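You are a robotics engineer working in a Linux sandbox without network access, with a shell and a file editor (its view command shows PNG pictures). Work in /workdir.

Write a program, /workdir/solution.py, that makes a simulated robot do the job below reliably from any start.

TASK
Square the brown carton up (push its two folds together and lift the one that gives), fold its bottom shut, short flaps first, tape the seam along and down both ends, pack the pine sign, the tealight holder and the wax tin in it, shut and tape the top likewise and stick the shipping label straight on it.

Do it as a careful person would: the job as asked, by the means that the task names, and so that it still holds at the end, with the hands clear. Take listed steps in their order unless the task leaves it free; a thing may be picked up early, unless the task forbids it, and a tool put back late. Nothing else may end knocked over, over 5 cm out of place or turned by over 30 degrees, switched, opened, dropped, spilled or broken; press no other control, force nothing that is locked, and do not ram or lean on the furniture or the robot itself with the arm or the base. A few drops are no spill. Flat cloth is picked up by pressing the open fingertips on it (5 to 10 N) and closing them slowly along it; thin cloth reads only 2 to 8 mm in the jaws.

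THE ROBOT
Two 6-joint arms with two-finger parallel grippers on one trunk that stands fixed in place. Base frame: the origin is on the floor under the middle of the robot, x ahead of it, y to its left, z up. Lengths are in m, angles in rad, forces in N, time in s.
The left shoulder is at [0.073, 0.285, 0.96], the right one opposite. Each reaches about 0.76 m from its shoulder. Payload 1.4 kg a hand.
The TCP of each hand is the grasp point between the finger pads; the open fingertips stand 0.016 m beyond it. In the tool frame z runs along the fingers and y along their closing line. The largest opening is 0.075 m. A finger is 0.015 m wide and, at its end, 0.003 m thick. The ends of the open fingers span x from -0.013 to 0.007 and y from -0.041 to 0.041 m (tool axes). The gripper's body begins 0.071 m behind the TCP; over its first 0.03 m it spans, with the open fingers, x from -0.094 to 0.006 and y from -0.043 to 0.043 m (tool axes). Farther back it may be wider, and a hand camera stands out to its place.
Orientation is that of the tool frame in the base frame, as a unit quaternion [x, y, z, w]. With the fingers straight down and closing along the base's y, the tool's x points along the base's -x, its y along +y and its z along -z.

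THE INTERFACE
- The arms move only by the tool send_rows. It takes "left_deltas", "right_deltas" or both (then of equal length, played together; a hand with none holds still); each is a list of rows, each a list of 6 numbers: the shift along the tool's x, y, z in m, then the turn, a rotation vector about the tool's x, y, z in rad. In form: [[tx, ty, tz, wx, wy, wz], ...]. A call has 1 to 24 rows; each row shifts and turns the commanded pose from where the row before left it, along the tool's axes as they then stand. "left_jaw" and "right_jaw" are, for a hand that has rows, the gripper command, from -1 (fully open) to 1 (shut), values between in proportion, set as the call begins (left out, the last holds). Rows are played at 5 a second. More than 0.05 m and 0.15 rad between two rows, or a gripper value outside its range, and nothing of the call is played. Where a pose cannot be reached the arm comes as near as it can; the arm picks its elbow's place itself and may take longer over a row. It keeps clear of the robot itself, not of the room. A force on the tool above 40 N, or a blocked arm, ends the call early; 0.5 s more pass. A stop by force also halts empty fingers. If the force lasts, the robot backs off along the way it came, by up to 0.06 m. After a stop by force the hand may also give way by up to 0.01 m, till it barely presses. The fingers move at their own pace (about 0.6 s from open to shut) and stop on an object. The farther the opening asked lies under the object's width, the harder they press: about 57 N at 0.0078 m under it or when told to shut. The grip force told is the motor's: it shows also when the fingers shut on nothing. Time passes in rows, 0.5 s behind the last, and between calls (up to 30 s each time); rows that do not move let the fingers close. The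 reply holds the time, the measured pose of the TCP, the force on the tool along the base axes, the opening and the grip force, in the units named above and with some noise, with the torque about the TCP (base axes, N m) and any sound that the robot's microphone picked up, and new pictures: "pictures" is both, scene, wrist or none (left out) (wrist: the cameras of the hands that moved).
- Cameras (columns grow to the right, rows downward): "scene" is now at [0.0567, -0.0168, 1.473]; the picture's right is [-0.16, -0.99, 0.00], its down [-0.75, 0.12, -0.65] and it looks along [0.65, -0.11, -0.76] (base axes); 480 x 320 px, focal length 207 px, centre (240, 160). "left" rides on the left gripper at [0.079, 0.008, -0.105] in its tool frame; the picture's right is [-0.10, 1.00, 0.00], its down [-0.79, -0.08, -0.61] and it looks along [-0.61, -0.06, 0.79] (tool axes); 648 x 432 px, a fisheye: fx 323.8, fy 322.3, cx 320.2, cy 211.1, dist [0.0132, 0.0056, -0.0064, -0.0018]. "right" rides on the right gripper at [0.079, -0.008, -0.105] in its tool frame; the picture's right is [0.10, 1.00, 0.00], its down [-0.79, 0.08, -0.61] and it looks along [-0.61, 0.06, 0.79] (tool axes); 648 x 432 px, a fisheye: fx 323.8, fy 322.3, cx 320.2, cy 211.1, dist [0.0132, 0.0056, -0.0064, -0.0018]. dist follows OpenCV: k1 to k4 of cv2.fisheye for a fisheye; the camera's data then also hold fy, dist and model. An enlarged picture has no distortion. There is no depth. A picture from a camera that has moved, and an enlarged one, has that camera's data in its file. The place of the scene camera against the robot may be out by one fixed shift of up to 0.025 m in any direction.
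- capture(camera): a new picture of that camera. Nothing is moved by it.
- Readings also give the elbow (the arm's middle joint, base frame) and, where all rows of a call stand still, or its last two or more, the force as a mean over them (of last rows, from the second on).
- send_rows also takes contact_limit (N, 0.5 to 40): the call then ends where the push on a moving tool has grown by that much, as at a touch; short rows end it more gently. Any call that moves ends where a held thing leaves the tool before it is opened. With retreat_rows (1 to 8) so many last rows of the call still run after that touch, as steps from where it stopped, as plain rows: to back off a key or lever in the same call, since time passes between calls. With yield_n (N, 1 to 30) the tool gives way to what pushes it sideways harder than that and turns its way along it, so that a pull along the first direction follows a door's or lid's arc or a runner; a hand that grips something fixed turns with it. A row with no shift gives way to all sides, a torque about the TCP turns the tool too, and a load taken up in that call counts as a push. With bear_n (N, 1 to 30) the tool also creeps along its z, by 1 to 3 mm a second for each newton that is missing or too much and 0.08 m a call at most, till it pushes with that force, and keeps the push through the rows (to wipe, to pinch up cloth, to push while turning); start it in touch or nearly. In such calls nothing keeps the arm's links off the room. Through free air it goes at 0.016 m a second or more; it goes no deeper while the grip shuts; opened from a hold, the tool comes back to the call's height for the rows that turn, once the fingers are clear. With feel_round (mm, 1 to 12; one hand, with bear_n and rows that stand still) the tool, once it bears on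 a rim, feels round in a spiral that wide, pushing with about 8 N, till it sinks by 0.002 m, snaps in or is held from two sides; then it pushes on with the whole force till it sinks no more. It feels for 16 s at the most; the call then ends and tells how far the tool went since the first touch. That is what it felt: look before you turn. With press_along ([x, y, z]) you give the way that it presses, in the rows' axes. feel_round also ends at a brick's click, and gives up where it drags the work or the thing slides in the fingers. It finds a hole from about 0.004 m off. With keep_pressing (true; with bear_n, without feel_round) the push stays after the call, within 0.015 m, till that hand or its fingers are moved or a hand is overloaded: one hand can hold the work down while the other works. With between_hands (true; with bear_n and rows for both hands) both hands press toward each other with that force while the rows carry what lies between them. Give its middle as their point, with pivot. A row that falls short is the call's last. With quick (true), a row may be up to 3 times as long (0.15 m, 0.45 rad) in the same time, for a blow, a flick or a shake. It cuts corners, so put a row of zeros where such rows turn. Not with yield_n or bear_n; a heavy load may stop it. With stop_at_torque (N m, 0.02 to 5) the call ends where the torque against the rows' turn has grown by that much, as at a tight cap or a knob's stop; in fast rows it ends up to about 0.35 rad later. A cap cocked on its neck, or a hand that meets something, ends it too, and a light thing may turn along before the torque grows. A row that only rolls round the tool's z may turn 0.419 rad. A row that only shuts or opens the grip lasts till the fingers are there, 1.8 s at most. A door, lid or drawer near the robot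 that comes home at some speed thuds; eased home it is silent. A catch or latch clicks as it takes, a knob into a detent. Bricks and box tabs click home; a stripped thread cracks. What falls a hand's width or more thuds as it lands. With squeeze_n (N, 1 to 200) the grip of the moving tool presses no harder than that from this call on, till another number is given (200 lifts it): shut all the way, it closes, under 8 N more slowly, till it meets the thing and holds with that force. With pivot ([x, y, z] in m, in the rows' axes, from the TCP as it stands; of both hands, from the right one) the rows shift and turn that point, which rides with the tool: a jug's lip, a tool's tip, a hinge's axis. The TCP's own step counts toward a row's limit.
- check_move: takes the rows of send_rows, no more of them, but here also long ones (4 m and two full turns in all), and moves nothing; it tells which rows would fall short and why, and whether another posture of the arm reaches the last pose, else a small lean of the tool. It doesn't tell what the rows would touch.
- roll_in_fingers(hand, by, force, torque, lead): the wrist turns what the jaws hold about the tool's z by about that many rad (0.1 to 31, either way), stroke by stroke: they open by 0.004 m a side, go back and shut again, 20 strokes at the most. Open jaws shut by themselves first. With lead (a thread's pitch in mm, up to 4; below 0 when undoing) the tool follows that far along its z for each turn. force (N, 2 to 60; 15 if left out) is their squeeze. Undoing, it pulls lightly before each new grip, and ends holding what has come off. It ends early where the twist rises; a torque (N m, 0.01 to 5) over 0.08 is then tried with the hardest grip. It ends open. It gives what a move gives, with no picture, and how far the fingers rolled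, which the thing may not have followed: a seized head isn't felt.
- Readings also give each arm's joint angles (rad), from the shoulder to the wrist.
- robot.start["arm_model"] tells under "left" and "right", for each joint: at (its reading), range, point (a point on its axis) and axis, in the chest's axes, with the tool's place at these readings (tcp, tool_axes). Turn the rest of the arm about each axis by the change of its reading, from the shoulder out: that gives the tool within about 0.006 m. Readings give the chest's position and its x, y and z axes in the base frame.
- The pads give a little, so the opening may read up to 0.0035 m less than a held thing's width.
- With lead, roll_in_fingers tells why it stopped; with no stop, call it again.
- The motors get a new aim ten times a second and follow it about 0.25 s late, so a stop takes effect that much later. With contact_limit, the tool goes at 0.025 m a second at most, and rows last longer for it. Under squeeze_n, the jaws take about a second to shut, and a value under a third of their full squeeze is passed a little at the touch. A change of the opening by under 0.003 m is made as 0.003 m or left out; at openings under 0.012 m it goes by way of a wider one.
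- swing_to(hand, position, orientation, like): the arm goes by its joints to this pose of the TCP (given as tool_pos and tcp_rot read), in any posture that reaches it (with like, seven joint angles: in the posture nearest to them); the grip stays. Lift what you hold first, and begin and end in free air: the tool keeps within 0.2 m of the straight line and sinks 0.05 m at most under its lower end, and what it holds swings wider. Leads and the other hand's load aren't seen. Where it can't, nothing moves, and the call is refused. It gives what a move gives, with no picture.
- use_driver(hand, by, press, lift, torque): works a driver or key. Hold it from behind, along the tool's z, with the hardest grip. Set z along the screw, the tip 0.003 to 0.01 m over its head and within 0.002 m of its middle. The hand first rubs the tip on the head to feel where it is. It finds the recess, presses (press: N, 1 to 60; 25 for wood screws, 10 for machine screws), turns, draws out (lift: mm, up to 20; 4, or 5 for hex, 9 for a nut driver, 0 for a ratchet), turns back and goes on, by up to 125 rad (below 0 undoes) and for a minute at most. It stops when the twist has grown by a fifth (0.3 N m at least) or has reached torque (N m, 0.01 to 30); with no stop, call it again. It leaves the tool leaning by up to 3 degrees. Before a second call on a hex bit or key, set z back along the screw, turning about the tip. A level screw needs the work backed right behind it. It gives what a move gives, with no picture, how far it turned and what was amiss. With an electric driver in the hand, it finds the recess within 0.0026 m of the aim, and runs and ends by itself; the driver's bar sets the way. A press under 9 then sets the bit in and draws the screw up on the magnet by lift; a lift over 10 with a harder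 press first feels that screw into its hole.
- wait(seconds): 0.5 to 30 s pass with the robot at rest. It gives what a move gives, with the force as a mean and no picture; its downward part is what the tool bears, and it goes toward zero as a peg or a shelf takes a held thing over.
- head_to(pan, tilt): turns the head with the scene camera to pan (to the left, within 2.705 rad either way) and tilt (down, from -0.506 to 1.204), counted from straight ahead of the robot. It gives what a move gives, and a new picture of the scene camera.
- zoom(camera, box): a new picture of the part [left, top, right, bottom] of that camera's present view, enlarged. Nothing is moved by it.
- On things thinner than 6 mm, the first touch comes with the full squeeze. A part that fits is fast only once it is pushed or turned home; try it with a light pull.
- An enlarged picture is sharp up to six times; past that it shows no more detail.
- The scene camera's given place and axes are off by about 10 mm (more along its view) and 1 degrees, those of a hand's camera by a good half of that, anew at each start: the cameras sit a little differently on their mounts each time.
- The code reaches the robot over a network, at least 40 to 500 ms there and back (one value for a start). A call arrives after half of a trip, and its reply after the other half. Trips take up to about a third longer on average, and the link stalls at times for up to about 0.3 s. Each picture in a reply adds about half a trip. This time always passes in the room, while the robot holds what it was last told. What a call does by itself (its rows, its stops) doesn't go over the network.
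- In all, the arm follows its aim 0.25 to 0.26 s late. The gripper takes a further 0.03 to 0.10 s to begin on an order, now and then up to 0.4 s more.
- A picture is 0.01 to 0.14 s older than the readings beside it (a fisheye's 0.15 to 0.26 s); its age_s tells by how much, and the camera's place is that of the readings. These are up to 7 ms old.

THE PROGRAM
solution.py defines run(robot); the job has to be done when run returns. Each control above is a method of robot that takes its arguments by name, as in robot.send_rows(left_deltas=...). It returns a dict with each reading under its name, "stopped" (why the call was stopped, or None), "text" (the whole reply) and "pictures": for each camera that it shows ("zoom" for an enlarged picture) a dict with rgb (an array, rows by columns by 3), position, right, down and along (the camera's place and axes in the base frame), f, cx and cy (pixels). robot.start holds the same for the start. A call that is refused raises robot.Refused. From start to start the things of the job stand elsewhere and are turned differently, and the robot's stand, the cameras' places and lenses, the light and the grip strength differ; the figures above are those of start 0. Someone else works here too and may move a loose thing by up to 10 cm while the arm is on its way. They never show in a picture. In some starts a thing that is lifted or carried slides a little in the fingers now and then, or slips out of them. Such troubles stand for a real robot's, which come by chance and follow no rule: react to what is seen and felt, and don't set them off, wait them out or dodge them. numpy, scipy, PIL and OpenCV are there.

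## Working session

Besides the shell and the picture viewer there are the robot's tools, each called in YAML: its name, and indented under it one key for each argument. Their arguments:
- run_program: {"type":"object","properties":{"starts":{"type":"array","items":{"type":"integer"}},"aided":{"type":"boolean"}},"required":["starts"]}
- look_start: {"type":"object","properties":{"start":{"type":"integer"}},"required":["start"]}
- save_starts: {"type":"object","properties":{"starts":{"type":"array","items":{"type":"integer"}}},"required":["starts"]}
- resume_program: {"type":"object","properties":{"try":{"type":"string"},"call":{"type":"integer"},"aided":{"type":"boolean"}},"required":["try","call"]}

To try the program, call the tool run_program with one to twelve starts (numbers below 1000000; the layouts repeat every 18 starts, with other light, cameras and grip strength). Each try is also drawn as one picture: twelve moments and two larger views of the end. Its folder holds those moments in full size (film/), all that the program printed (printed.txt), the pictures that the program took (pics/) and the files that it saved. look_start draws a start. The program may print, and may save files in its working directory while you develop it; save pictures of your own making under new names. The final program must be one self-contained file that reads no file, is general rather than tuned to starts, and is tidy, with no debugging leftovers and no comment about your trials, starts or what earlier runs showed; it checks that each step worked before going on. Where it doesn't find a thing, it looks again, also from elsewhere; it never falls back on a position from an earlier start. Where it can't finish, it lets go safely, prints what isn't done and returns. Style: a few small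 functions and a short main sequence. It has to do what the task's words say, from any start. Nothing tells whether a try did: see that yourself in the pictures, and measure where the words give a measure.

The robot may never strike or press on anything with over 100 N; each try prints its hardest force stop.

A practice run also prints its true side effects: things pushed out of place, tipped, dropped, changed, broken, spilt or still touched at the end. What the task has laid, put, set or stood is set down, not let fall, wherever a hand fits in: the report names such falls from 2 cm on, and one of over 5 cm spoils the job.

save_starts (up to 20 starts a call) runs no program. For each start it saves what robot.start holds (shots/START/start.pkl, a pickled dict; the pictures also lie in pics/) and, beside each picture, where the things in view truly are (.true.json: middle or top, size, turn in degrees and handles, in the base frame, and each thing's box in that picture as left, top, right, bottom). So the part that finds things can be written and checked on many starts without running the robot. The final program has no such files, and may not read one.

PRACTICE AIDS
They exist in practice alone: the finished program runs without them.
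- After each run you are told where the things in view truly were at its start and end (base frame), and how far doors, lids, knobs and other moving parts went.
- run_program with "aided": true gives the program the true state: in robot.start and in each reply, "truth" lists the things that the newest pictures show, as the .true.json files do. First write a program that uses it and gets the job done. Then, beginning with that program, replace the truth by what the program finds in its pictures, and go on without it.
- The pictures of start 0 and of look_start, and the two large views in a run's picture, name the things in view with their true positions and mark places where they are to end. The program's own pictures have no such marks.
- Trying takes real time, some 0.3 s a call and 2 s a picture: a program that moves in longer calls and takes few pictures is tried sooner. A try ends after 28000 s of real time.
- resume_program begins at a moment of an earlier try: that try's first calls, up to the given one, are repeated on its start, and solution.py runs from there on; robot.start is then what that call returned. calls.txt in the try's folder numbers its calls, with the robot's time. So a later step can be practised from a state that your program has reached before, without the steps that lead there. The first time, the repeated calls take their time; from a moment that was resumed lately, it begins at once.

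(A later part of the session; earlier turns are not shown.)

View /workdir/pics/all_scene.png

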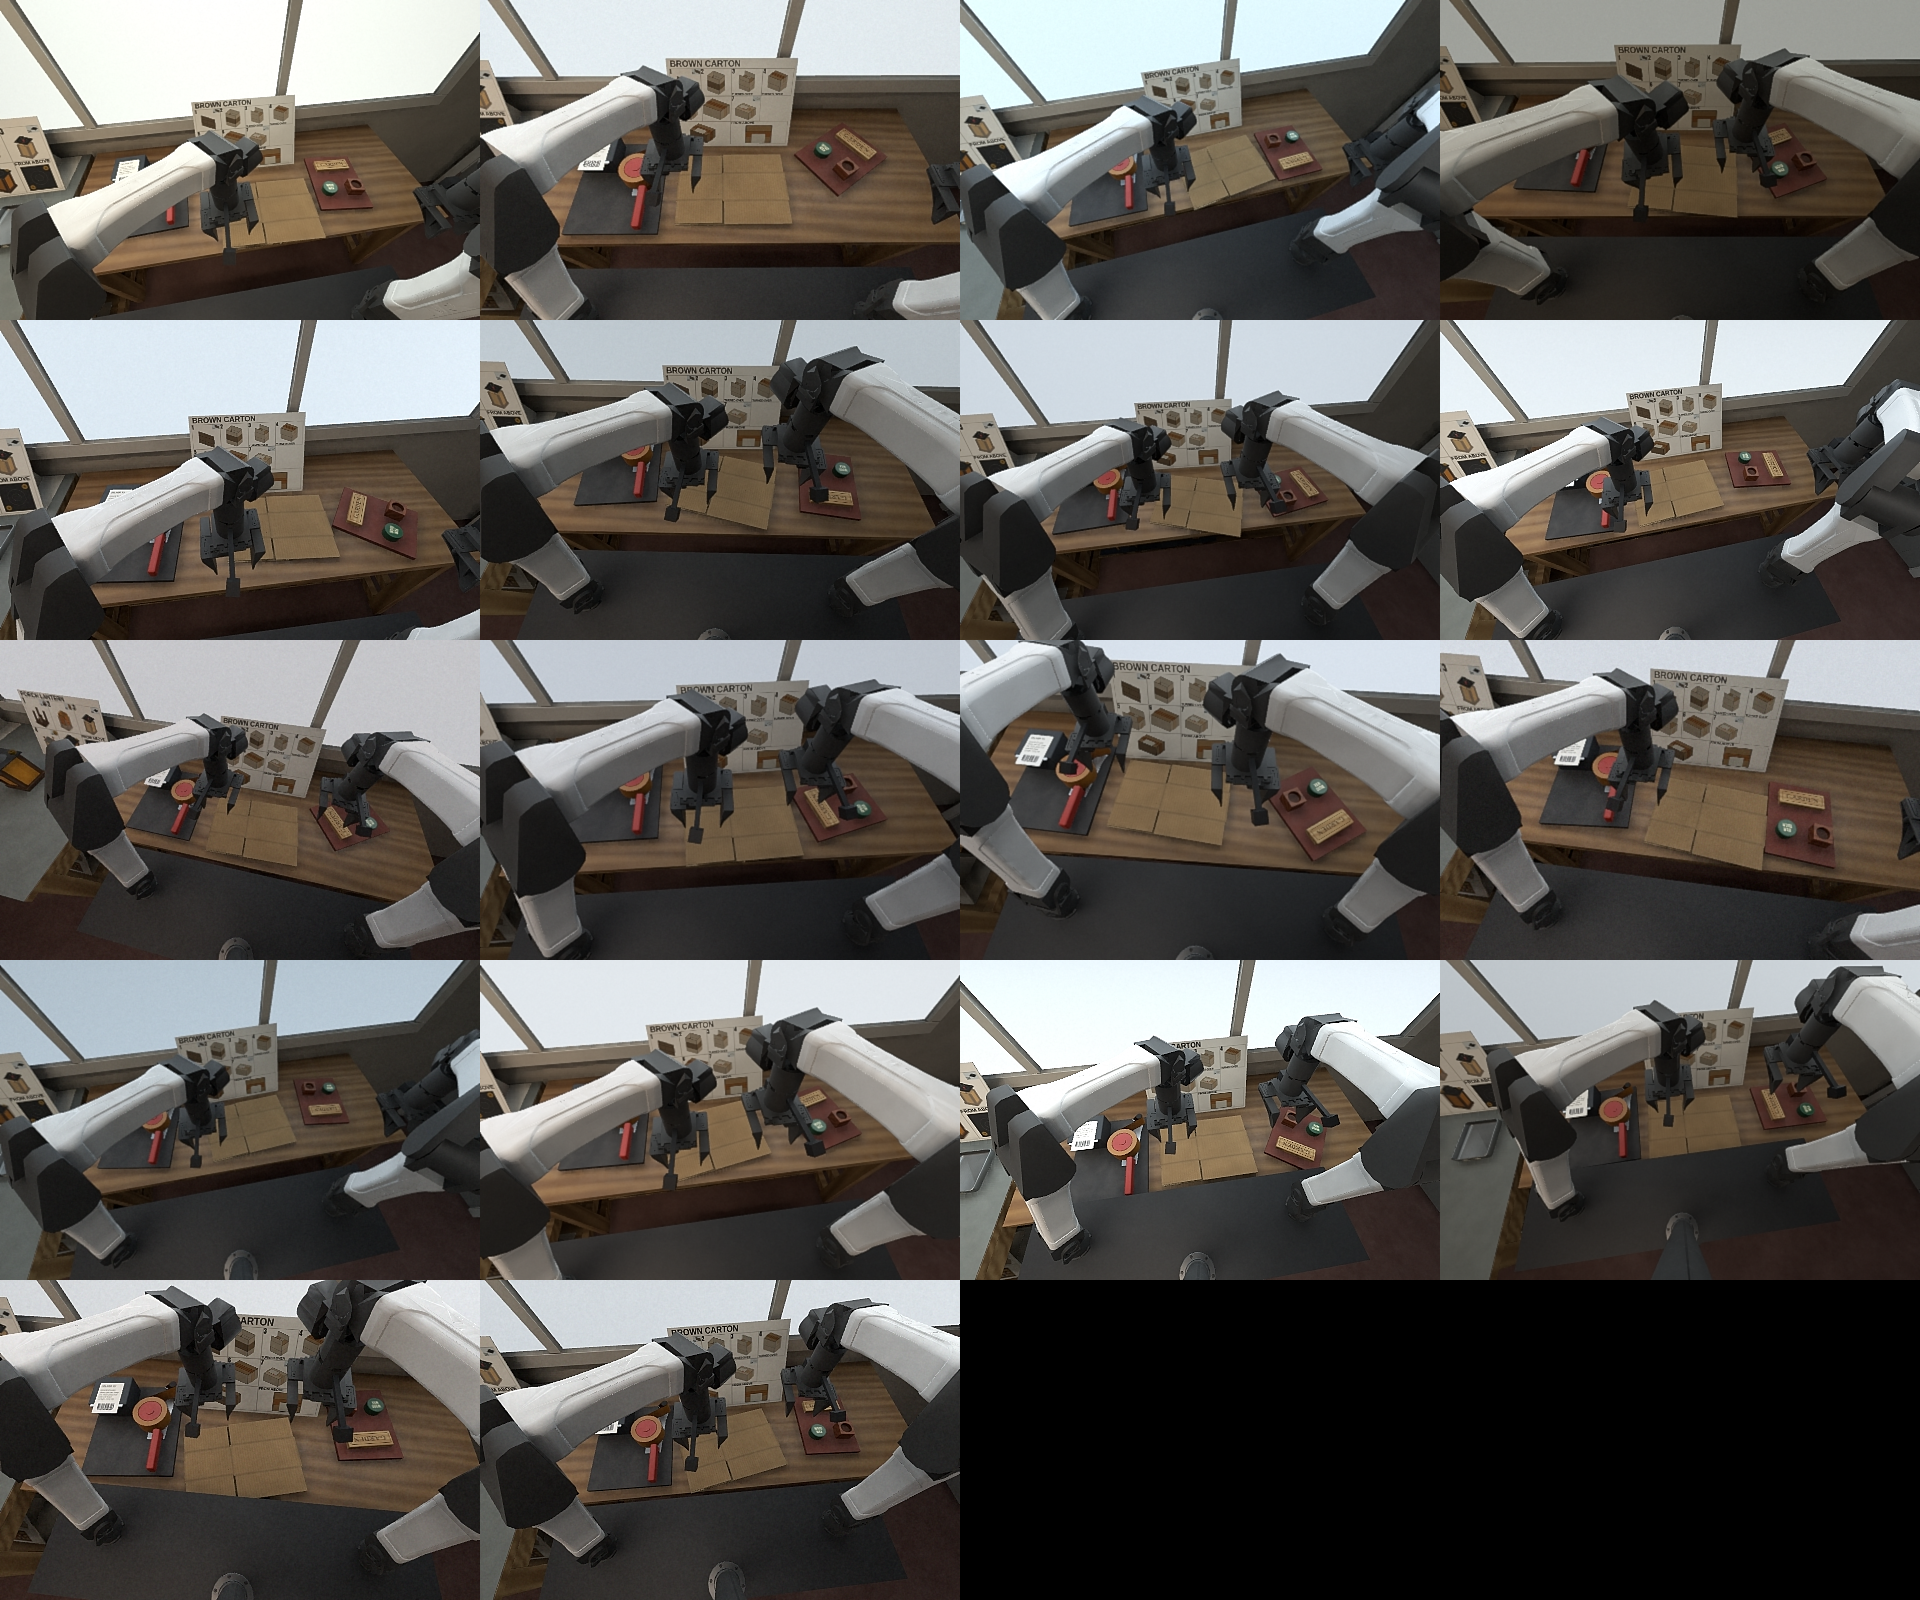

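```bash
cd /workdir; cat > tab.py <<'E'
import json,pickle,numpy as np
names=['brown carton inside','brown carton left wall','brown carton back wall','red tape gun','shipping label','red work board','pine sign','tealight holder','wax tin']
allth={}
for i in range(18):
    th={}
    for c in ['scene','left','right']:
        for t in json.load(open(f'shots/{i}/pics/000_{c}.true.json'))['things']:
            th[t['name']]=t
    allth[i]=th
for n in names:
    print(n)
    for i in range(18):
        t=allth[i].get(n)
        if t: print('  ',i,{k:v for k,v in t.items() if k not in('name','box','moves','shut_open')})
print(sorted({n for i in allth for n in allth[i]}))
for i in range(18):
    s=pickle.load(open(f'shots/{i}/start.pkl','rb'))
    print(i,s['left_tool_pos'],s['right_tool_pos'],s['chest position'],s['head pan, tilt'],s['pictures']['scene']['position'],s['pictures']['scene']['f'],s['pictures']['left']['f'], s['arm_model']['left']['point'][0])
E
python3 tab.py
```

```text
brown carton inside
   0 {'top': [0.386, -0.092, 0.818], 'size': [0.198, 0.138], 'yaw': -93.0}
   1 {'top': [0.385, 0.045, 0.818], 'size': [0.198, 0.138], 'yaw': -90.0}
   2 {'top': [0.382, -0.127, 0.818], 'size': [0.198, 0.138], 'yaw': -82.0}
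   3 {'top': [0.348, 0.069, 0.818], 'size': [0.198, 0.138], 'yaw': -96.0}
   4 {'top': [0.453, -0.12, 0.818], 'size': [0.198, 0.138], 'yaw': -94.0}
   5 {'top': [0.402, 0.066, 0.818], 'size': [0.198, 0.138], 'yaw': -104.0}
   6 {'top': [0.466, 0.028, 0.818], 'size': [0.198, 0.138], 'yaw': -107.0}
   7 {'top': [0.409, -0.025, 0.818], 'size': [0.198, 0.138], 'yaw': -86.0}
   8 {'top': [0.312, 0.089, 0.818], 'size': [0.198, 0.138], 'yaw': -88.0}
   9 {'top': [0.332, -0.01, 0.818], 'size': [0.198, 0.138], 'yaw': -88.0}
   10 {'top': [0.357, 0.189, 0.818], 'size': [0.198, 0.138], 'yaw': -96.0}
   11 {'top': [0.356, 0.029, 0.818], 'size': [0.198, 0.138], 'yaw': -97.0}
   12 {'top': [0.381, -0.048, 0.818], 'size': [0.198, 0.138], 'yaw': -86.0}
   13 {'top': [0.408, 0.0, 0.818], 'size': [0.198, 0.138], 'yaw': -80.0}
   14 {'top': [0.285, -0.005, 0.818], 'size': [0.198, 0.138], 'yaw': -90.0}
   15 {'top': [0.26, -0.012, 0.818], 'size': [0.198, 0.138], 'yaw': -92.0}
   16 {'top': [0.244, 0.075, 0.818], 'size': [0.198, 0.138], 'yaw': -77.0}
   17 {'top': [0.297, 0.006, 0.818], 'size': [0.198, 0.138], 'yaw': -79.0}
brown carton left wall
   0 {'centre': [0.432, -0.064, 0.748], 'axis': [-1.0, 0.05, 0.0], 'pivot': [0.428, -0.139, 0.749], 'now': 2.0}
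   1 {'centre': [0.43, 0.075, 0.748], 'axis': [-1.0, 0.0, 0.0], 'pivot': [0.43, 0.0, 0.749], 'now': 2.0}
   2 {'centre': [0.422, -0.091, 0.748], 'axis': [-0.99, -0.14, 0.0], 'pivot': [0.433, -0.165, 0.749], 'now': 2.0}
   3 {'centre': [0.396, 0.095, 0.748], 'axis': [-1.0, 0.1, 0.0], 'pivot': [0.388, 0.02, 0.749], 'now': 2.0}
   4 {'centre': [0.499, -0.093, 0.748], 'axis': [-1.0, 0.07, 0.0], 'pivot': [0.494, -0.168, 0.749], 'now': 2.0}
   5 {'centre': [0.452, 0.085, 0.748], 'axis': [-0.97, 0.23, 0.0], 'pivot': [0.434, 0.012, 0.749], 'now': 2.0}
   6 {'centre': [0.518, 0.044, 0.748], 'axis': [-0.96, 0.3, 0.0], 'pivot': [0.495, -0.028, 0.749], 'now': 2.0}
   7 {'centre': [0.452, 0.008, 0.748], 'axis': [-1.0, -0.07, 0.0], 'pivot': [0.457, -0.067, 0.749], 'now': 2.0}
   8 {'centre': [0.356, 0.121, 0.748], 'axis': [-1.0, -0.04, 0.0], 'pivot': [0.359, 0.046, 0.749], 'now': 2.0}
   9 {'centre': [0.375, 0.022, 0.748], 'axis': [-1.0, -0.03, 0.0], 'pivot': [0.378, -0.053, 0.749], 'now': 2.0}
   10 {'centre': [0.405, 0.214, 0.748], 'axis': [-0.99, 0.11, 0.0], 'pivot': [0.397, 0.14, 0.749], 'now': 2.0}
   11 {'centre': [0.404, 0.054, 0.748], 'axis': [-0.99, 0.12, 0.0], 'pivot': [0.395, -0.021, 0.749], 'now': 2.0}
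   12 {'centre': [0.423, -0.014, 0.748], 'axis': [-1.0, -0.07, 0.0], 'pivot': [0.428, -0.089, 0.749], 'now': 2.0}
   13 {'centre': [0.447, 0.037, 0.748], 'axis': [-0.99, -0.17, 0.0], 'pivot': [0.46, -0.037, 0.749], 'now': 2.0}
   14 {'centre': [0.33, 0.025, 0.748], 'axis': [-1.0, 0.0, 0.0], 'pivot': [0.33, -0.05, 0.749], 'now': 2.0}
   15 {'centre': [0.306, 0.016, 0.748], 'axis': [-1.0, 0.04, 0.0], 'pivot': [0.303, -0.059, 0.749], 'now': 2.0}
   16 {'centre': [0.28, 0.115, 0.748], 'axis': [-0.97, -0.23, 0.0], 'pivot': [0.297, 0.042, 0.749], 'now': 2.0}
   17 {'centre': [0.335, 0.045, 0.748], 'axis': [-0.98, -0.19, 0.0], 'pivot': [0.35, -0.029, 0.749], 'now': 2.0}
brown carton back wall
   0 {'centre': [0.423, -0.244, 0.751], 'axis': [-1.0, 0.05, 0.0], 'pivot': [0.418, -0.349, 0.749], 'now': 178.0}
   1 {'centre': [0.43, -0.105, 0.751], 'axis': [-1.0, 0.0, 0.0], 'pivot': [0.43, -0.21, 0.749], 'now': 178.0}
   2 {'centre': [0.447, -0.269, 0.751], 'axis': [-0.99, -0.14, 0.0], 'pivot': [0.462, -0.373, 0.749], 'now': 178.0}
   3 {'centre': [0.378, -0.084, 0.751], 'axis': [-1.0, 0.1, 0.0], 'pivot': [0.367, -0.189, 0.749], 'now': 178.0}
   4 {'centre': [0.487, -0.272, 0.751], 'axis': [-1.0, 0.07, 0.0], 'pivot': [0.48, -0.377, 0.749], 'now': 178.0}
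   5 {'centre': [0.41, -0.09, 0.751], 'axis': [-0.97, 0.23, 0.0], 'pivot': [0.385, -0.192, 0.749], 'now': 178.0}
   6 {'centre': [0.464, -0.128, 0.751], 'axis': [-0.96, 0.3, 0.0], 'pivot': [0.433, -0.228, 0.749], 'now': 178.0}
   7 {'centre': [0.464, -0.171, 0.751], 'axis': [-1.0, -0.07, 0.0], 'pivot': [0.471, -0.276, 0.749], 'now': 178.0}
   8 {'centre': [0.363, -0.059, 0.751], 'axis': [-1.0, -0.04, 0.0], 'pivot': [0.367, -0.164, 0.749], 'now': 178.0}
   9 {'centre': [0.381, -0.158, 0.751], 'axis': [-1.0, -0.03, 0.0], 'pivot': [0.385, -0.263, 0.749], 'now': 178.0}
   10 {'centre': [0.386, 0.035, 0.751], 'axis': [-0.99, 0.11, 0.0], 'pivot': [0.375, -0.069, 0.749], 'now': 178.0}
   11 {'centre': [0.382, -0.125, 0.751], 'axis': [-0.99, 0.12, 0.0], 'pivot': [0.369, -0.229, 0.749], 'now': 178.0}
   12 {'centre': [0.436, -0.194, 0.751], 'axis': [-1.0, -0.07, 0.0], 'pivot': [0.443, -0.299, 0.749], 'now': 178.0}
   13 {'centre': [0.478, -0.14, 0.751], 'axis': [-0.99, -0.17, 0.0], 'pivot': [0.496, -0.243, 0.749], 'now': 178.0}
   14 {'centre': [0.33, -0.155, 0.751], 'axis': [-1.0, 0.0, 0.0], 'pivot': [0.33, -0.26, 0.749], 'now': 178.0}
   15 {'centre': [0.299, -0.164, 0.751], 'axis': [-1.0, 0.04, 0.0], 'pivot': [0.295, -0.269, 0.749], 'now': 178.0}
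   16 {'centre': [0.322, -0.06, 0.751], 'axis': [-0.97, -0.23, 0.0], 'pivot': [0.346, -0.163, 0.749], 'now': 178.0}
   17 {'centre': [0.37, -0.132, 0.751], 'axis': [-0.98, -0.19, 0.0], 'pivot': [0.39, -0.235, 0.749], 'now': 178.0}
red tape gun
   0 {'centre': [0.562, 0.208, 0.784], 'size': [0.307, 0.125, 0.058], 'yaw': 3.0, 'tilt': 0, 'foot_top_z': [0.755, 0.813], 'handles': [[0.47, 0.187, 0.784]]}
   1 {'centre': [0.434, 0.267, 0.784], 'size': [0.307, 0.125, 0.058], 'yaw': 0.0, 'tilt': 0, 'foot_top_z': [0.755, 0.813], 'handles': [[0.34, 0.25, 0.784]]}
   2 {'centre': [0.485, 0.205, 0.784], 'size': [0.307, 0.125, 0.058], 'yaw': -1.0, 'tilt': 0, 'foot_top_z': [0.755, 0.813], 'handles': [[0.392, 0.189, 0.784]]}
   3 {'centre': [0.491, 0.358, 0.784], 'size': [0.307, 0.125, 0.058], 'yaw': -3.0, 'tilt': 0, 'foot_top_z': [0.755, 0.813], 'handles': [[0.397, 0.345, 0.784]]}
   4 {'centre': [0.504, 0.207, 0.784], 'size': [0.307, 0.125, 0.058], 'yaw': -5.0, 'tilt': 0, 'foot_top_z': [0.755, 0.813], 'handles': [[0.409, 0.199, 0.784]]}
   5 {'centre': [0.51, 0.3, 0.784], 'size': [0.307, 0.125, 0.058], 'yaw': 5.0, 'tilt': 0, 'foot_top_z': [0.755, 0.813], 'handles': [[0.419, 0.275, 0.784]]}
   6 {'centre': [0.582, 0.309, 0.784], 'size': [0.307, 0.125, 0.058], 'yaw': 3.0, 'tilt': 0, 'foot_top_z': [0.755, 0.813], 'handles': [[0.489, 0.287, 0.784]]}
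   7 {'centre': [0.484, 0.197, 0.784], 'size': [0.307, 0.125, 0.058], 'yaw': -3.0, 'tilt': 0, 'foot_top_z': [0.755, 0.813], 'handles': [[0.389, 0.185, 0.784]]}
   8 {'centre': [0.409, 0.334, 0.784], 'size': [0.307, 0.125, 0.058], 'yaw': 0.0, 'tilt': 0, 'foot_top_z': [0.755, 0.813], 'handles': [[0.315, 0.317, 0.784]]}
   9 {'centre': [0.496, 0.252, 0.784], 'size': [0.307, 0.125, 0.058], 'yaw': 1.0, 'tilt': 0, 'foot_top_z': [0.755, 0.813], 'handles': [[0.403, 0.233, 0.784]]}
   10 {'centre': [0.414, 0.412, 0.784], 'size': [0.307, 0.125, 0.058], 'yaw': -3.0, 'tilt': 0, 'foot_top_z': [0.755, 0.813], 'handles': [[0.32, 0.4, 0.784]]}
   11 {'centre': [0.479, 0.281, 0.784], 'size': [0.307, 0.125, 0.058], 'yaw': 4.0, 'tilt': 0, 'foot_top_z': [0.755, 0.813], 'handles': [[0.387, 0.257, 0.784]]}
   12 {'centre': [0.468, 0.264, 0.784], 'size': [0.307, 0.125, 0.058], 'yaw': -10.0, 'tilt': 0, 'foot_top_z': [0.755, 0.813], 'handles': [[0.373, 0.262, 0.784]]}
   13 {'centre': [0.553, 0.245, 0.784], 'size': [0.307, 0.125, 0.058], 'yaw': -2.0, 'tilt': 0, 'foot_top_z': [0.755, 0.813], 'handles': [[0.459, 0.231, 0.784]]}
   14 {'centre': [0.333, 0.217, 0.784], 'size': [0.307, 0.125, 0.058], 'yaw': 0.0, 'tilt': 0, 'foot_top_z': [0.755, 0.813], 'handles': [[0.24, 0.2, 0.784]]}
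   15 {'centre': [0.351, 0.2, 0.784], 'size': [0.307, 0.125, 0.058], 'yaw': 1.0, 'tilt': 0, 'foot_top_z': [0.755, 0.813], 'handles': [[0.258, 0.181, 0.784]]}
   16 {'centre': [0.382, 0.302, 0.784], 'size': [0.307, 0.125, 0.058], 'yaw': 5.0, 'tilt': 0, 'foot_top_z': [0.755, 0.813], 'handles': [[0.29, 0.277, 0.784]]}
   17 {'centre': [0.39, 0.226, 0.784], 'size': [0.307, 0.125, 0.058], 'yaw': -1.0, 'tilt': 0, 'foot_top_z': [0.755, 0.813], 'handles': [[0.296, 0.211, 0.784]]}
shipping label
   0 {'centre': [0.628, 0.351, 0.83], 'size': [0.076, 0.114, 0.0], 'yaw': -87.0, 'tilt': 0, 'foot_top_z': [0.829, 0.831]}
   1 {'centre': [0.505, 0.407, 0.83], 'size': [0.076, 0.114, 0.0], 'yaw': -90.0, 'tilt': 0, 'foot_top_z': [0.829, 0.831]}
   2 {'centre': [0.559, 0.344, 0.83], 'size': [0.076, 0.114, 0.0], 'yaw': -91.0, 'tilt': 0, 'foot_top_z': [0.829, 0.831]}
   3 {'centre': [0.569, 0.495, 0.83], 'size': [0.076, 0.114, 0.0], 'yaw': -93.0, 'tilt': 0, 'foot_top_z': [0.829, 0.831]}
   4 {'centre': [0.588, 0.34, 0.83], 'size': [0.076, 0.114, 0.0], 'yaw': -95.0, 'tilt': 0, 'foot_top_z': [0.829, 0.831]}
   5 {'centre': [0.57, 0.445, 0.83], 'size': [0.076, 0.114, 0.0], 'yaw': -85.0, 'tilt': 0, 'foot_top_z': [0.829, 0.831]}
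   6 {'centre': [0.646, 0.452, 0.83], 'size': [0.076, 0.114, 0.0], 'yaw': -87.0, 'tilt': 0, 'foot_top_z': [0.829, 0.831]}
   7 {'centre': [0.563, 0.333, 0.83], 'size': [0.076, 0.114, 0.0], 'yaw': -93.0, 'tilt': 0, 'foot_top_z': [0.829, 0.831]}
   8 {'centre': [0.481, 0.473, 0.83], 'size': [0.076, 0.114, 0.0], 'yaw': -90.0, 'tilt': 0, 'foot_top_z': [0.829, 0.831]}
   9 {'centre': [0.566, 0.392, 0.83], 'size': [0.076, 0.114, 0.0], 'yaw': -89.0, 'tilt': 0, 'foot_top_z': [0.829, 0.831]}
   10 {'centre': [0.493, 0.548, 0.83], 'size': [0.076, 0.114, 0.0], 'yaw': -93.0, 'tilt': 0, 'foot_top_z': [0.829, 0.831]}
   11 {'centre': [0.54, 0.426, 0.83], 'size': [0.076, 0.114, 0.0], 'yaw': -86.0, 'tilt': 0, 'foot_top_z': [0.829, 0.831]}
   12 {'centre': [0.562, 0.39, 0.83], 'size': [0.076, 0.114, 0.0], 'yaw': -100.0, 'tilt': 0, 'foot_top_z': [0.829, 0.831]}
   13 {'centre': [0.629, 0.382, 0.83], 'size': [0.076, 0.114, 0.0], 'yaw': -92.0, 'tilt': 0, 'foot_top_z': [0.829, 0.831]}
   14 {'centre': [0.405, 0.357, 0.83], 'size': [0.076, 0.114, 0.0], 'yaw': -90.0, 'tilt': 0, 'foot_top_z': [0.829, 0.831]}
   15 {'centre': [0.419, 0.342, 0.83], 'size': [0.076, 0.114, 0.0], 'yaw': -89.0, 'tilt': 0, 'foot_top_z': [0.829, 0.831]}
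   16 {'centre': [0.441, 0.447, 0.83], 'size': [0.076, 0.114, 0.0], 'yaw': -85.0, 'tilt': 0, 'foot_top_z': [0.829, 0.831]}
   17 {'centre': [0.464, 0.365, 0.83], 'size': [0.076, 0.114, 0.0], 'yaw': -91.0, 'tilt': 0, 'foot_top_z': [0.829, 0.831]}
red work board
   0 {'centre': [0.513, -0.48, 0.747], 'size': [0.2, 0.26, 0.015], 'yaw': -96.0, 'tilt': 0, 'foot_top_z': [0.74, 0.755]}
   2 {'centre': [0.458, -0.497, 0.747], 'size': [0.2, 0.26, 0.015], 'yaw': 92.0, 'tilt': 0, 'foot_top_z': [0.74, 0.755]}
   3 {'centre': [0.463, -0.359, 0.747], 'size': [0.2, 0.26, 0.015], 'yaw': -70.0, 'tilt': 0, 'foot_top_z': [0.74, 0.755]}
   4 {'centre': [0.477, -0.548, 0.747], 'size': [0.2, 0.26, 0.015], 'yaw': -35.0, 'tilt': 0, 'foot_top_z': [0.74, 0.755]}
   5 {'centre': [0.446, -0.396, 0.747], 'size': [0.2, 0.26, 0.015], 'yaw': 82.0, 'tilt': 0, 'foot_top_z': [0.74, 0.755]}
   6 {'centre': [0.5, -0.454, 0.747], 'size': [0.2, 0.26, 0.015], 'yaw': -170.0, 'tilt': 0, 'foot_top_z': [0.74, 0.755]}
   7 {'centre': [0.504, -0.496, 0.747], 'size': [0.2, 0.26, 0.015], 'yaw': 173.0, 'tilt': 0, 'foot_top_z': [0.74, 0.755]}
   8 {'centre': [0.483, -0.373, 0.747], 'size': [0.2, 0.26, 0.015], 'yaw': 30.0, 'tilt': 0, 'foot_top_z': [0.74, 0.755]}
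   9 {'centre': [0.428, -0.423, 0.747], 'size': [0.2, 0.26, 0.015], 'yaw': 14.0, 'tilt': 0, 'foot_top_z': [0.74, 0.755]}
   11 {'centre': [0.418, -0.336, 0.747], 'size': [0.2, 0.26, 0.015], 'yaw': -96.0, 'tilt': 0, 'foot_top_z': [0.74, 0.755]}
   12 {'centre': [0.504, -0.483, 0.747], 'size': [0.2, 0.26, 0.015], 'yaw': 82.0, 'tilt': 0, 'foot_top_z': [0.74, 0.755]}
   14 {'centre': [0.324, -0.462, 0.747], 'size': [0.2, 0.26, 0.015], 'yaw': 55.0, 'tilt': 0, 'foot_top_z': [0.74, 0.755]}
   17 {'centre': [0.424, -0.442, 0.747], 'size': [0.2, 0.26, 0.015], 'yaw': -93.0, 'tilt': 0, 'foot_top_z': [0.74, 0.755]}
pine sign
   0 {'centre': [0.582, -0.487, 0.764], 'size': [0.14, 0.05, 0.019], 'yaw': -94.0, 'tilt': 0, 'foot_top_z': [0.755, 0.774]}
   1 {'centre': [0.591, -0.479, 0.764], 'size': [0.14, 0.05, 0.019], 'yaw': -143.0, 'tilt': 0, 'foot_top_z': [0.755, 0.774]}
   2 {'centre': [0.388, -0.499, 0.764], 'size': [0.14, 0.05, 0.019], 'yaw': 94.0, 'tilt': 0, 'foot_top_z': [0.755, 0.774]}
   3 {'centre': [0.529, -0.335, 0.764], 'size': [0.14, 0.05, 0.019], 'yaw': -68.0, 'tilt': 0, 'foot_top_z': [0.755, 0.774]}
   4 {'centre': [0.517, -0.491, 0.764], 'size': [0.14, 0.05, 0.019], 'yaw': -33.0, 'tilt': 0, 'foot_top_z': [0.755, 0.774]}
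   5 {'centre': [0.377, -0.387, 0.764], 'size': [0.14, 0.05, 0.019], 'yaw': 84.0, 'tilt': 0, 'foot_top_z': [0.755, 0.774]}
   6 {'centre': [0.513, -0.523, 0.764], 'size': [0.14, 0.05, 0.019], 'yaw': -168.0, 'tilt': 0, 'foot_top_z': [0.755, 0.774]}
   7 {'centre': [0.495, -0.566, 0.764], 'size': [0.14, 0.05, 0.019], 'yaw': 175.0, 'tilt': 0, 'foot_top_z': [0.755, 0.774]}
   8 {'centre': [0.448, -0.312, 0.764], 'size': [0.14, 0.05, 0.019], 'yaw': 32.0, 'tilt': 0, 'foot_top_z': [0.755, 0.774]}
   9 {'centre': [0.41, -0.355, 0.764], 'size': [0.14, 0.05, 0.019], 'yaw': 16.0, 'tilt': 0, 'foot_top_z': [0.755, 0.774]}
   10 {'centre': [0.325, -0.369, 0.764], 'size': [0.14, 0.05, 0.019], 'yaw': 123.0, 'tilt': 0, 'foot_top_z': [0.755, 0.774]}
   11 {'centre': [0.487, -0.344, 0.764], 'size': [0.14, 0.05, 0.019], 'yaw': -94.0, 'tilt': 0, 'foot_top_z': [0.755, 0.774]}
   12 {'centre': [0.435, -0.473, 0.764], 'size': [0.14, 0.05, 0.019], 'yaw': 84.0, 'tilt': 0, 'foot_top_z': [0.755, 0.774]}
   13 {'centre': [0.571, -0.465, 0.764], 'size': [0.14, 0.05, 0.019], 'yaw': -73.0, 'tilt': 0, 'foot_top_z': [0.755, 0.774]}
   14 {'centre': [0.267, -0.421, 0.764], 'size': [0.14, 0.05, 0.019], 'yaw': 57.0, 'tilt': 0, 'foot_top_z': [0.755, 0.774]}
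   15 {'centre': [0.346, -0.431, 0.764], 'size': [0.14, 0.05, 0.019], 'yaw': 2.0, 'tilt': 0, 'foot_top_z': [0.755, 0.774]}
   16 {'centre': [0.4, -0.382, 0.764], 'size': [0.14, 0.05, 0.019], 'yaw': 99.0, 'tilt': 0, 'foot_top_z': [0.755, 0.774]}
   17 {'centre': [0.493, -0.445, 0.764], 'size': [0.14, 0.05, 0.019], 'yaw': -91.0, 'tilt': 0, 'foot_top_z': [0.755, 0.774]}
tealight holder
   0 {'centre': [0.458, -0.525, 0.775], 'size': [0.052, 0.052, 0.04], 'yaw': -100.0, 'tilt': 0, 'foot_top_z': [0.755, 0.795]}
   1 {'centre': [0.481, -0.409, 0.775], 'size': [0.052, 0.052, 0.04], 'yaw': -149.0, 'tilt': 0, 'foot_top_z': [0.755, 0.795]}
   2 {'centre': [0.507, -0.446, 0.775], 'size': [0.052, 0.052, 0.04], 'yaw': 88.0, 'tilt': 0, 'foot_top_z': [0.755, 0.795]}
   3 {'centre': [0.433, -0.423, 0.775], 'size': [0.052, 0.052, 0.04], 'yaw': -74.0, 'tilt': 0, 'foot_top_z': [0.755, 0.795]}
   4 {'centre': [0.49, -0.618, 0.775], 'size': [0.052, 0.052, 0.04], 'yaw': -39.0, 'tilt': 0, 'foot_top_z': [0.755, 0.795]}
   5 {'centre': [0.503, -0.353, 0.775], 'size': [0.052, 0.052, 0.04], 'yaw': 78.0, 'tilt': 0, 'foot_top_z': [0.755, 0.795]}
   6 {'centre': [0.442, -0.414, 0.775], 'size': [0.052, 0.052, 0.04], 'yaw': -174.0, 'tilt': 0, 'foot_top_z': [0.755, 0.795]}
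   7 {'centre': [0.461, -0.44, 0.775], 'size': [0.052, 0.052, 0.04], 'yaw': 169.0, 'tilt': 0, 'foot_top_z': [0.755, 0.795]}
   8 {'centre': [0.552, -0.391, 0.775], 'size': [0.052, 0.052, 0.04], 'yaw': 26.0, 'tilt': 0, 'foot_top_z': [0.755, 0.795]}
   9 {'centre': [0.489, -0.459, 0.775], 'size': [0.052, 0.052, 0.04], 'yaw': 10.0, 'tilt': 0, 'foot_top_z': [0.755, 0.795]}
   10 {'centre': [0.402, -0.265, 0.775], 'size': [0.052, 0.052, 0.04], 'yaw': 117.0, 'tilt': 0, 'foot_top_z': [0.755, 0.795]}
   11 {'centre': [0.362, -0.38, 0.775], 'size': [0.052, 0.052, 0.04], 'yaw': -100.0, 'tilt': 0, 'foot_top_z': [0.755, 0.795]}
   12 {'centre': [0.56, -0.44, 0.775], 'size': [0.052, 0.052, 0.04], 'yaw': 78.0, 'tilt': 0, 'foot_top_z': [0.755, 0.795]}
   13 {'centre': [0.469, -0.545, 0.775], 'size': [0.052, 0.052, 0.04], 'yaw': -79.0, 'tilt': 0, 'foot_top_z': [0.755, 0.795]}
   14 {'centre': [0.394, -0.45, 0.775], 'size': [0.052, 0.052, 0.04], 'yaw': 51.0, 'tilt': 0, 'foot_top_z': [0.755, 0.795]}
   15 {'centre': [0.395, -0.552, 0.775], 'size': [0.052, 0.052, 0.04], 'yaw': -4.0, 'tilt': 0, 'foot_top_z': [0.755, 0.795]}
   16 {'centre': [0.512, -0.317, 0.775], 'size': [0.052, 0.052, 0.04], 'yaw': 93.0, 'tilt': 0, 'foot_top_z': [0.755, 0.795]}
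   17 {'centre': [0.371, -0.49, 0.775], 'size': [0.052, 0.052, 0.04], 'yaw': -97.0, 'tilt': 0, 'foot_top_z': [0.755, 0.795]}
wax tin
   0 {'centre': [0.468, -0.427, 0.769], 'size': [0.056, 0.056, 0.028], 'yaw': -96.0, 'tilt': 0, 'foot_top_z': [0.755, 0.783]}
   1 {'centre': [0.562, -0.354, 0.769], 'size': [0.056, 0.056, 0.028], 'yaw': -145.0, 'tilt': 0, 'foot_top_z': [0.755, 0.783]}
   2 {'centre': [0.51, -0.544, 0.769], 'size': [0.056, 0.056, 0.028], 'yaw': 92.0, 'tilt': 0, 'foot_top_z': [0.755, 0.783]}
   3 {'centre': [0.399, -0.331, 0.769], 'size': [0.056, 0.056, 0.028], 'yaw': -70.0, 'tilt': 0, 'foot_top_z': [0.755, 0.783]}
   4 {'centre': [0.409, -0.562, 0.769], 'size': [0.056, 0.056, 0.028], 'yaw': -35.0, 'tilt': 0, 'foot_top_z': [0.755, 0.783]}
   5 {'centre': [0.489, -0.45, 0.769], 'size': [0.056, 0.056, 0.028], 'yaw': 82.0, 'tilt': 0, 'foot_top_z': [0.755, 0.783]}
   6 {'centre': [0.538, -0.396, 0.769], 'size': [0.056, 0.056, 0.028], 'yaw': -170.0, 'tilt': 0, 'foot_top_z': [0.755, 0.783]}
   7 {'centre': [0.558, -0.453, 0.769], 'size': [0.056, 0.056, 0.028], 'yaw': 173.0, 'tilt': 0, 'foot_top_z': [0.755, 0.783]}
   8 {'centre': [0.467, -0.44, 0.769], 'size': [0.056, 0.056, 0.028], 'yaw': 30.0, 'tilt': 0, 'foot_top_z': [0.755, 0.783]}
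   9 {'centre': [0.394, -0.484, 0.769], 'size': [0.056, 0.056, 0.028], 'yaw': 14.0, 'tilt': 0, 'foot_top_z': [0.755, 0.783]}
   10 {'centre': [0.452, -0.349, 0.769], 'size': [0.056, 0.056, 0.028], 'yaw': 121.0, 'tilt': 0, 'foot_top_z': [0.755, 0.783]}
   11 {'centre': [0.373, -0.283, 0.769], 'size': [0.056, 0.056, 0.028], 'yaw': -96.0, 'tilt': 0, 'foot_top_z': [0.755, 0.783]}
   12 {'centre': [0.548, -0.537, 0.769], 'size': [0.056, 0.056, 0.028], 'yaw': 82.0, 'tilt': 0, 'foot_top_z': [0.755, 0.783]}
   13 {'centre': [0.443, -0.451, 0.769], 'size': [0.056, 0.056, 0.028], 'yaw': -75.0, 'tilt': 0, 'foot_top_z': [0.755, 0.783]}
   14 {'centre': [0.337, -0.53, 0.769], 'size': [0.056, 0.056, 0.028], 'yaw': 55.0, 'tilt': 0, 'foot_top_z': [0.755, 0.783]}
   15 {'centre': [0.297, -0.551, 0.769], 'size': [0.056, 0.056, 0.028], 'yaw': 0.0, 'tilt': 0, 'foot_top_z': [0.755, 0.783]}
   16 {'centre': [0.525, -0.415, 0.769], 'size': [0.056, 0.056, 0.028], 'yaw': 97.0, 'tilt': 0, 'foot_top_z': [0.755, 0.783]}
   17 {'centre': [0.376, -0.392, 0.769], 'size': [0.056, 0.056, 0.028], 'yaw': -93.0, 'tilt': 0, 'foot_top_z': [0.755, 0.783]}
['black work board', 'brown carton', 'brown carton back bottom flap', 'brown carton back top flap', 'brown carton back wall', 'brown carton front bottom flap', 'brown carton front top flap', 'brown carton inside', 'brown carton left bottom flap', 'brown carton left top flap', 'brown carton left wall', 'brown carton right bottom flap', 'brown carton right wall', 'carton leaflet', 'pine sign', 'red tape gun', 'red work board', 'shipping label', 'tealight holder', 'wax tin']
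0 [0.271, -0.0148, 0.9728] [0.1912, -0.5304, 0.9679] [0.0001, -0.0001, 0.96] [-0.162, 0.857] [ 0.0567 -0.0168  1.473 ] 206.7 323.8 [0.06, 0.3, -0.0409]
1 [0.3141, 0.1068, 0.971] [0.2377, -0.4878, 0.9662] [0.0, -0.0, 0.96] [-0.007, 1.0] [ 4.530e-02 -6.000e-04  1.459e+00] 243.8 323.8 [0.06, 0.3, -0.0409]
2 [0.2747, 0.0184, 0.9725] [0.1756, -0.5292, 0.9672] [0.0001, 0.0001, 0.9599] [-0.239, 1.009] [ 0.0419 -0.0214  1.4582] 194.5 323.8 [0.06, 0.3, -0.0409]
3 [0.2647, 0.0765, 0.9723] [0.3021, -0.1383, 0.9701] [0.0, 0.0001, 0.9601] [-0.005, 1.052] [ 4.0300e-02 -5.0000e-04  1.4544e+00] 221.9 323.8 [0.06, 0.3, -0.0409]
4 [0.2691, -0.024, 0.9728] [0.175, -0.525, 0.9672] [0.0, -0.0001, 0.96] [-0.124, 0.841] [ 0.0586 -0.0131  1.4748] 241.6 323.8 [0.06, 0.3, -0.0409]
5 [0.2629, 0.0633, 0.9723] [0.2921, -0.1588, 1.0237] [0.0001, 0.0, 0.96] [0.016, 1.025] [4.3000e-02 1.4000e-03 1.4569e+00] 224.0 323.8 [0.06, 0.3, -0.0409]
6 [0.3183, 0.097, 0.9703] [0.2924, -0.1585, 1.0198] [0.0001, -0.0, 0.9599] [-0.131, 0.895] [ 0.054  -0.0132  1.4691] 200.2 323.8 [0.06, 0.3, -0.0409]
7 [0.2663, 0.0498, 0.9713] [0.2102, -0.5142, 1.0183] [0.0001, -0.0002, 0.9602] [-0.206, 0.997] [ 0.0438 -0.0187  1.4595] 192.5 323.8 [0.06, 0.3, -0.0409]
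8 [0.3038, 0.1381, 0.97] [0.3377, -0.2047, 0.9691] [0.0, 0.0001, 0.96] [0.225, 1.021] [0.041  0.0198 1.4571] 181.4 323.8 [0.06, 0.3, -0.0409]
9 [0.2746, 0.0172, 0.9719] [0.3244, -0.2178, 0.9703] [0.0, -0.0, 0.9599] [-0.063, 1.031] [ 0.042  -0.0056  1.4561] 235.0 323.8 [0.06, 0.3, -0.0409]
10 [0.3538, 0.2404, 0.9685] [0.2694, -0.0671, 1.0003] [0.0001, -0.0, 0.9601] [0.072, 1.103] [0.0348 0.0058 1.4502] 249.0 323.8 [0.06, 0.3, -0.0409]
11 [0.3122, 0.1192, 0.9706] [0.2445, -0.4891, 0.9664] [-0.0, 0.0001, 0.96] [0.129, 1.049] [0.0398 0.0112 1.4547] 246.7 323.8 [0.06, 0.3, -0.0409]
12 [0.2716, 0.0435, 0.9708] [0.2013, -0.5147, 0.9977] [-0.0, 0.0001, 0.96] [-0.175, 1.021] [ 0.042  -0.0155  1.4572] 188.1 323.8 [0.06, 0.3, -0.0409]
13 [0.2723, 0.0137, 0.9728] [0.2748, -0.1879, 1.0223] [-0.0, 0.0, 0.9598] [-0.14, 0.984] [ 0.0459 -0.013   1.4606] 224.4 323.8 [0.06, 0.3, -0.0409]
14 [0.2753, 0.0131, 0.9723] [0.2678, -0.2945, 0.9956] [-0.0001, 0.0001, 0.9599] [-0.14, 1.025] [ 0.0422 -0.0123  1.4569] 192.4 323.8 [0.06, 0.3, -0.0409]
15 [0.2719, -0.0075, 0.973] [0.2689, -0.3356, 1.0046] [0.0002, 0.0001, 0.96] [-0.14, 1.134] [ 0.0308 -0.0108  1.4476] 183.5 323.8 [0.06, 0.3, -0.0409]
16 [0.3197, 0.0988, 0.9728] [0.3038, -0.1382, 1.0182] [0.0, 0.0001, 0.9601] [0.089, 1.105] [0.0344 0.0072 1.45  ] 239.5 323.8 [0.06, 0.3, -0.0409]
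17 [0.2669, 0.0374, 0.9724] [0.3401, -0.2484, 0.9696] [-0.0, 0.0001, 0.9601] [-0.086, 1.094] [ 0.0356 -0.0069  1.4509] 203.0 323.8 [0.06, 0.3, -0.0409]
```

```bash
cd /workdir; python3 - <<'E'
import json
for i in range(18):
    th={}
    for c in ['scene','left','right']:
        for t in json.load(open(f'shots/{i}/pics/000_{c}.true.json'))['things']:
            th[t['name']]=t
    for n in ['black work board','brown carton','carton leaflet','brown carton right wall']:
        if n in th: print(i,th[n])
E
cat > solution.py <<'E'
import numpy as np
from scipy.spatial.transform import Rotation as R
def run(robot):
    print([m for m in dir(robot) if not m.startswith('_')])
    r=robot.swing_to(hand='left',position=[0.15,0.55,1.05],orientation=[0,1,0,0])
    print(r['text'])
    r=robot.head_to(pan=0.0,tilt=0.85)
    print(r['text'])
    p=r['pictures']['scene']
    def box(pt,half):
        d=np.array(pt)-p['position']
        u=p['cx']+p['f']*d@p['right']/(d@p['along']); v=p['cy']+p['f']*d@p['down']/(d@p['along'])
        return [int(u-half*1.5),int(v-half),int(u+half*1.5),int(v+half)]
    th={t['name']:t for t in r['truth']}
    print(r['truth'])
    c=th['carton leaflet']['centre'] if 'carton leaflet' in th else [0.7,-0.05,0.87]
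    r=robot.zoom(camera='scene',box=box(c,50)); print(r['text'])
    b=box(c,50)
    for (dx,dy) in [(-0.1,0.06),(0.1,0.06),(-0.1,-0.06),(0.1,-0.06)]:
        robot.zoom(camera='scene',box=box(np.array(c)+[0,-dx,dy],27))
    robot.zoom(camera='scene',box=box(th['red tape gun']['centre'],50))
    robot.zoom(camera='scene',box=box(th['shipping label']['centre'],27))
    robot.zoom(camera='scene',box=box(th['brown carton left wall']['pivot'],60))
    robot.zoom(camera='scene',box=box(th['wax tin']['centre'],40))
E
```

```text
1 {'name': 'black work board', 'centre': [0.44, 0.335, 0.747], 'size': [0.28, 0.33, 0.015], 'yaw': -90.0, 'tilt': 0, 'foot_top_z': [0.74, 0.755], 'box': [606, 155, 689, 291]}
1 {'name': 'brown carton right wall', 'centre': [0.43, -0.135, 0.744], 'moves': 'turns', 'axis': [-1.0, 0.0, 0.0], 'pivot': [0.43, -0.06, 0.743], 'now': 2.0, 'shut_open': [90.0, 0.0], 'box': [494, 203, 518, 251]}
2 {'name': 'black work board', 'centre': [0.493, 0.273, 0.747], 'size': [0.28, 0.33, 0.015], 'yaw': -91.0, 'tilt': 0, 'foot_top_z': [0.74, 0.755], 'box': [566, 207, 689, 315]}
2 {'name': 'brown carton', 'centre': [0.426, -0.121, 0.742], 'size': [0.21, 0.101, 0.004], 'yaw': -82.0, 'tilt': 0, 'foot_top_z': [0.74, 0.743]}
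3 {'name': 'carton leaflet', 'centre': [0.689, 0.014, 0.873], 'size': [0.42, 0.193, 0.265], 'yaw': -91.0, 'tilt': 0, 'foot_top_z': [0.74, 1.005], 'box': [248, 257, 532, 460]}
4 {'name': 'black work board', 'centre': [0.516, 0.274, 0.747], 'size': [0.28, 0.33, 0.015], 'yaw': -95.0, 'tilt': 0, 'foot_top_z': [0.74, 0.755], 'box': [554, 236, 684, 342]}
6 {'name': 'black work board', 'centre': [0.585, 0.377, 0.747], 'size': [0.28, 0.33, 0.015], 'yaw': -87.0, 'tilt': 0, 'foot_top_z': [0.74, 0.755], 'box': [494, 192, 637, 305]}
7 {'name': 'black work board', 'centre': [0.494, 0.264, 0.747], 'size': [0.28, 0.33, 0.015], 'yaw': -93.0, 'tilt': 0, 'foot_top_z': [0.74, 0.755], 'box': [539, 160, 656, 285]}
9 {'name': 'carton leaflet', 'centre': [0.68, -0.112, 0.873], 'size': [0.42, 0.193, 0.265], 'yaw': -88.0, 'tilt': 0, 'foot_top_z': [0.74, 1.005], 'box': [225, 229, 511, 438]}
10 {'name': 'black work board', 'centre': [0.424, 0.48, 0.747], 'size': [0.28, 0.33, 0.015], 'yaw': -93.0, 'tilt': 0, 'foot_top_z': [0.74, 0.755], 'box': [507, 119, 671, 300]}
10 {'name': 'carton leaflet', 'centre': [0.643, 0.098, 0.873], 'size': [0.42, 0.193, 0.265], 'yaw': -90.0, 'tilt': 0, 'foot_top_z': [0.74, 1.005], 'box': [258, 246, 538, 458]}
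11 {'name': 'black work board', 'centre': [0.481, 0.349, 0.747], 'size': [0.28, 0.33, 0.015], 'yaw': -86.0, 'tilt': 0, 'foot_top_z': [0.74, 0.755], 'box': [589, 181, 690, 307]}
15 {'name': 'brown carton right wall', 'centre': [0.298, -0.194, 0.744], 'moves': 'turns', 'axis': [-1.0, 0.04, 0.0], 'pivot': [0.301, -0.119, 0.743], 'now': 2.0, 'shut_open': [90.0, 0.0], 'box': [368, 51, 390, 127]}
16 {'name': 'black work board', 'centre': [0.382, 0.37, 0.747], 'size': [0.28, 0.33, 0.015], 'yaw': -85.0, 'tilt': 0, 'foot_top_z': [0.74, 0.755], 'box': [482, 33, 674, 229]}
16 {'name': 'carton leaflet', 'centre': [0.578, -0.021, 0.873], 'size': [0.42, 0.193, 0.265], 'yaw': -90.0, 'tilt': 0, 'foot_top_z': [0.74, 1.005], 'box': [217, 172, 522, 391]}
17 {'name': 'carton leaflet', 'centre': [0.636, -0.088, 0.873], 'size': [0.42, 0.193, 0.265], 'yaw': -88.0, 'tilt': 0, 'foot_top_z': [0.74, 1.005], 'box': [266, 218, 583, 443]}
```

run_program:
  starts: [1]
  aided: true

```text
start 1: the program crashed; ended at 0 s after 1 calls; force stops 0; side effects: none; picture: runs/002_start1/film.png
truly, at the start (base frame, m): pine sign middle [0.591, -0.479, 0.764], turned -143.0 degrees; brown carton inside top [0.385, 0.045, 0.818], turned -90.0 degrees; tealight holder middle [0.481, -0.409, 0.775], turned -149.0 degrees; wax tin middle [0.562, -0.354, 0.769], turned -145.0 degrees; shipping label middle [0.505, 0.407, 0.83], turned -90.0 degrees; brown carton left bottom flap middle [0.345, 0.075, 0.748], turned to 0.0 degrees (shut 90.0, open 0.0); brown carton front bottom flap middle [0.341, 0.045, 0.742], turned to 0.0 degrees (shut 90.0, open 0.0); brown carton left wall middle [0.43, 0.075, 0.748], turned to 2.0 degrees (shut 90.0, open 0.0); red tape gun middle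 [0.434, 0.267, 0.784], turned 0.0 degrees; brown carton left top flap middle [0.515, 0.075, 0.748], turned to 0.0 degrees (shut 90.0, open 0.0); brown carton back bottom flap middle [0.341, -0.105, 0.751], turned to 0.0 degrees (shut 90.0, open 0.0); brown carton front top flap middle [0.519, 0.045, 0.742], turned to 0.0 degrees (shut 90.0, open 0.0); brown carton back wall middle [0.43, -0.105, 0.751], turned to 178.0 degrees (shut 90.0, open 0.0); brown carton right bottom flap middle [0.345, -0.135, 0.744], turned to -0.0 degrees (shut 90.0, open 0.0); black work board middle [0.44, 0.335, 0.747], turned -90.0 degrees; brown carton right wall middle [0.43, -0.135, 0.744], turned to 2.0 degrees (shut 90.0, open 0.0)
truly, at the end (base frame, m): pine sign middle [0.591, -0.479, 0.764], turned -143.0 degrees; brown carton inside top [0.385, 0.045, 0.818], turned -90.0 degrees; tealight holder middle [0.481, -0.409, 0.775], turned -149.0 degrees; wax tin middle [0.562, -0.354, 0.769], turned -145.0 degrees; shipping label middle [0.505, 0.407, 0.83], turned -90.0 degrees; brown carton left bottom flap middle [0.345, 0.075, 0.748], turned to 0.0 degrees (shut 90.0, open 0.0); brown carton front bottom flap middle [0.341, 0.045, 0.742], turned to 0.0 degrees (shut 90.0, open 0.0); brown carton left wall middle [0.43, 0.075, 0.748], turned to 2.0 degrees (shut 90.0, open 0.0); red tape gun middle [0.434, 0.267, 0.784], turned 0.0 degrees; brown carton left top flap middle [0.515, 0.075, 0.748], turned to 0.0 degrees (shut 90.0, open 0.0); brown carton back bottom flap middle [0.341, -0.105, 0.751], turned to 0.0 degrees (shut 90.0, open 0.0); brown carton front top flap middle [0.519, 0.045, 0.742], turned to 0.0 degrees (shut 90.0, open 0.0); brown carton back wall middle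 [0.43, -0.105, 0.751], turned to 178.0 degrees (shut 90.0, open 0.0); brown carton right bottom flap middle [0.345, -0.135, 0.744], turned to -0.0 degrees (shut 90.0, open 0.0); black work board middle [0.44, 0.335, 0.747], turned -90.0 degrees; brown carton right wall middle [0.43, -0.135, 0.744], turned to 2.0 degrees (shut 90.0, open 0.0)
truly, parts that move: brown carton left bottom flap turns from 90 (shut) to 0 (open) degrees: 0 at the start, 0 to 0 on the way, 0 at the end; brown carton front bottom flap turns from 90 (shut) to 0 (open) degrees: 0 at the start, 0 to 0 on the way, 0 at the end; brown carton left wall turns from 90 (shut) to 0 (open) degrees: 2 at the start, 2 to 2 on the way, 2 at the end; brown carton left top flap turns from 90 (shut) to 0 (open) degrees: 0 at the start, 0 to 0 on the way, 0 at the end; brown carton back bottom flap turns from 90 (shut) to 0 (open) degrees: 0 at the start, 0 to 0 on the way, 0 at the end; brown carton front top flap turns from 90 (shut) to 0 (open) degrees: 0 at the start, 0 to 0 on the way, 0 at the end; brown carton back wall turns from 90 (shut) to 0 (open) degrees: 178 at the start, 178 to 178 on the way, 178 at the end; brown carton right bottom flap turns from 90 (shut) to 0 (open) degrees: -0 at the start, -0 to -0 on the way, -0 at the end
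['Refused', 'start']
Traceback (most recent call last):
  File "solution.py", line 5, in run
    r=robot.swing_to(hand='left',position=[0.15,0.55,1.05],orientation=[0,1,0,0])
Refused: it found no way there; nothing moved
```

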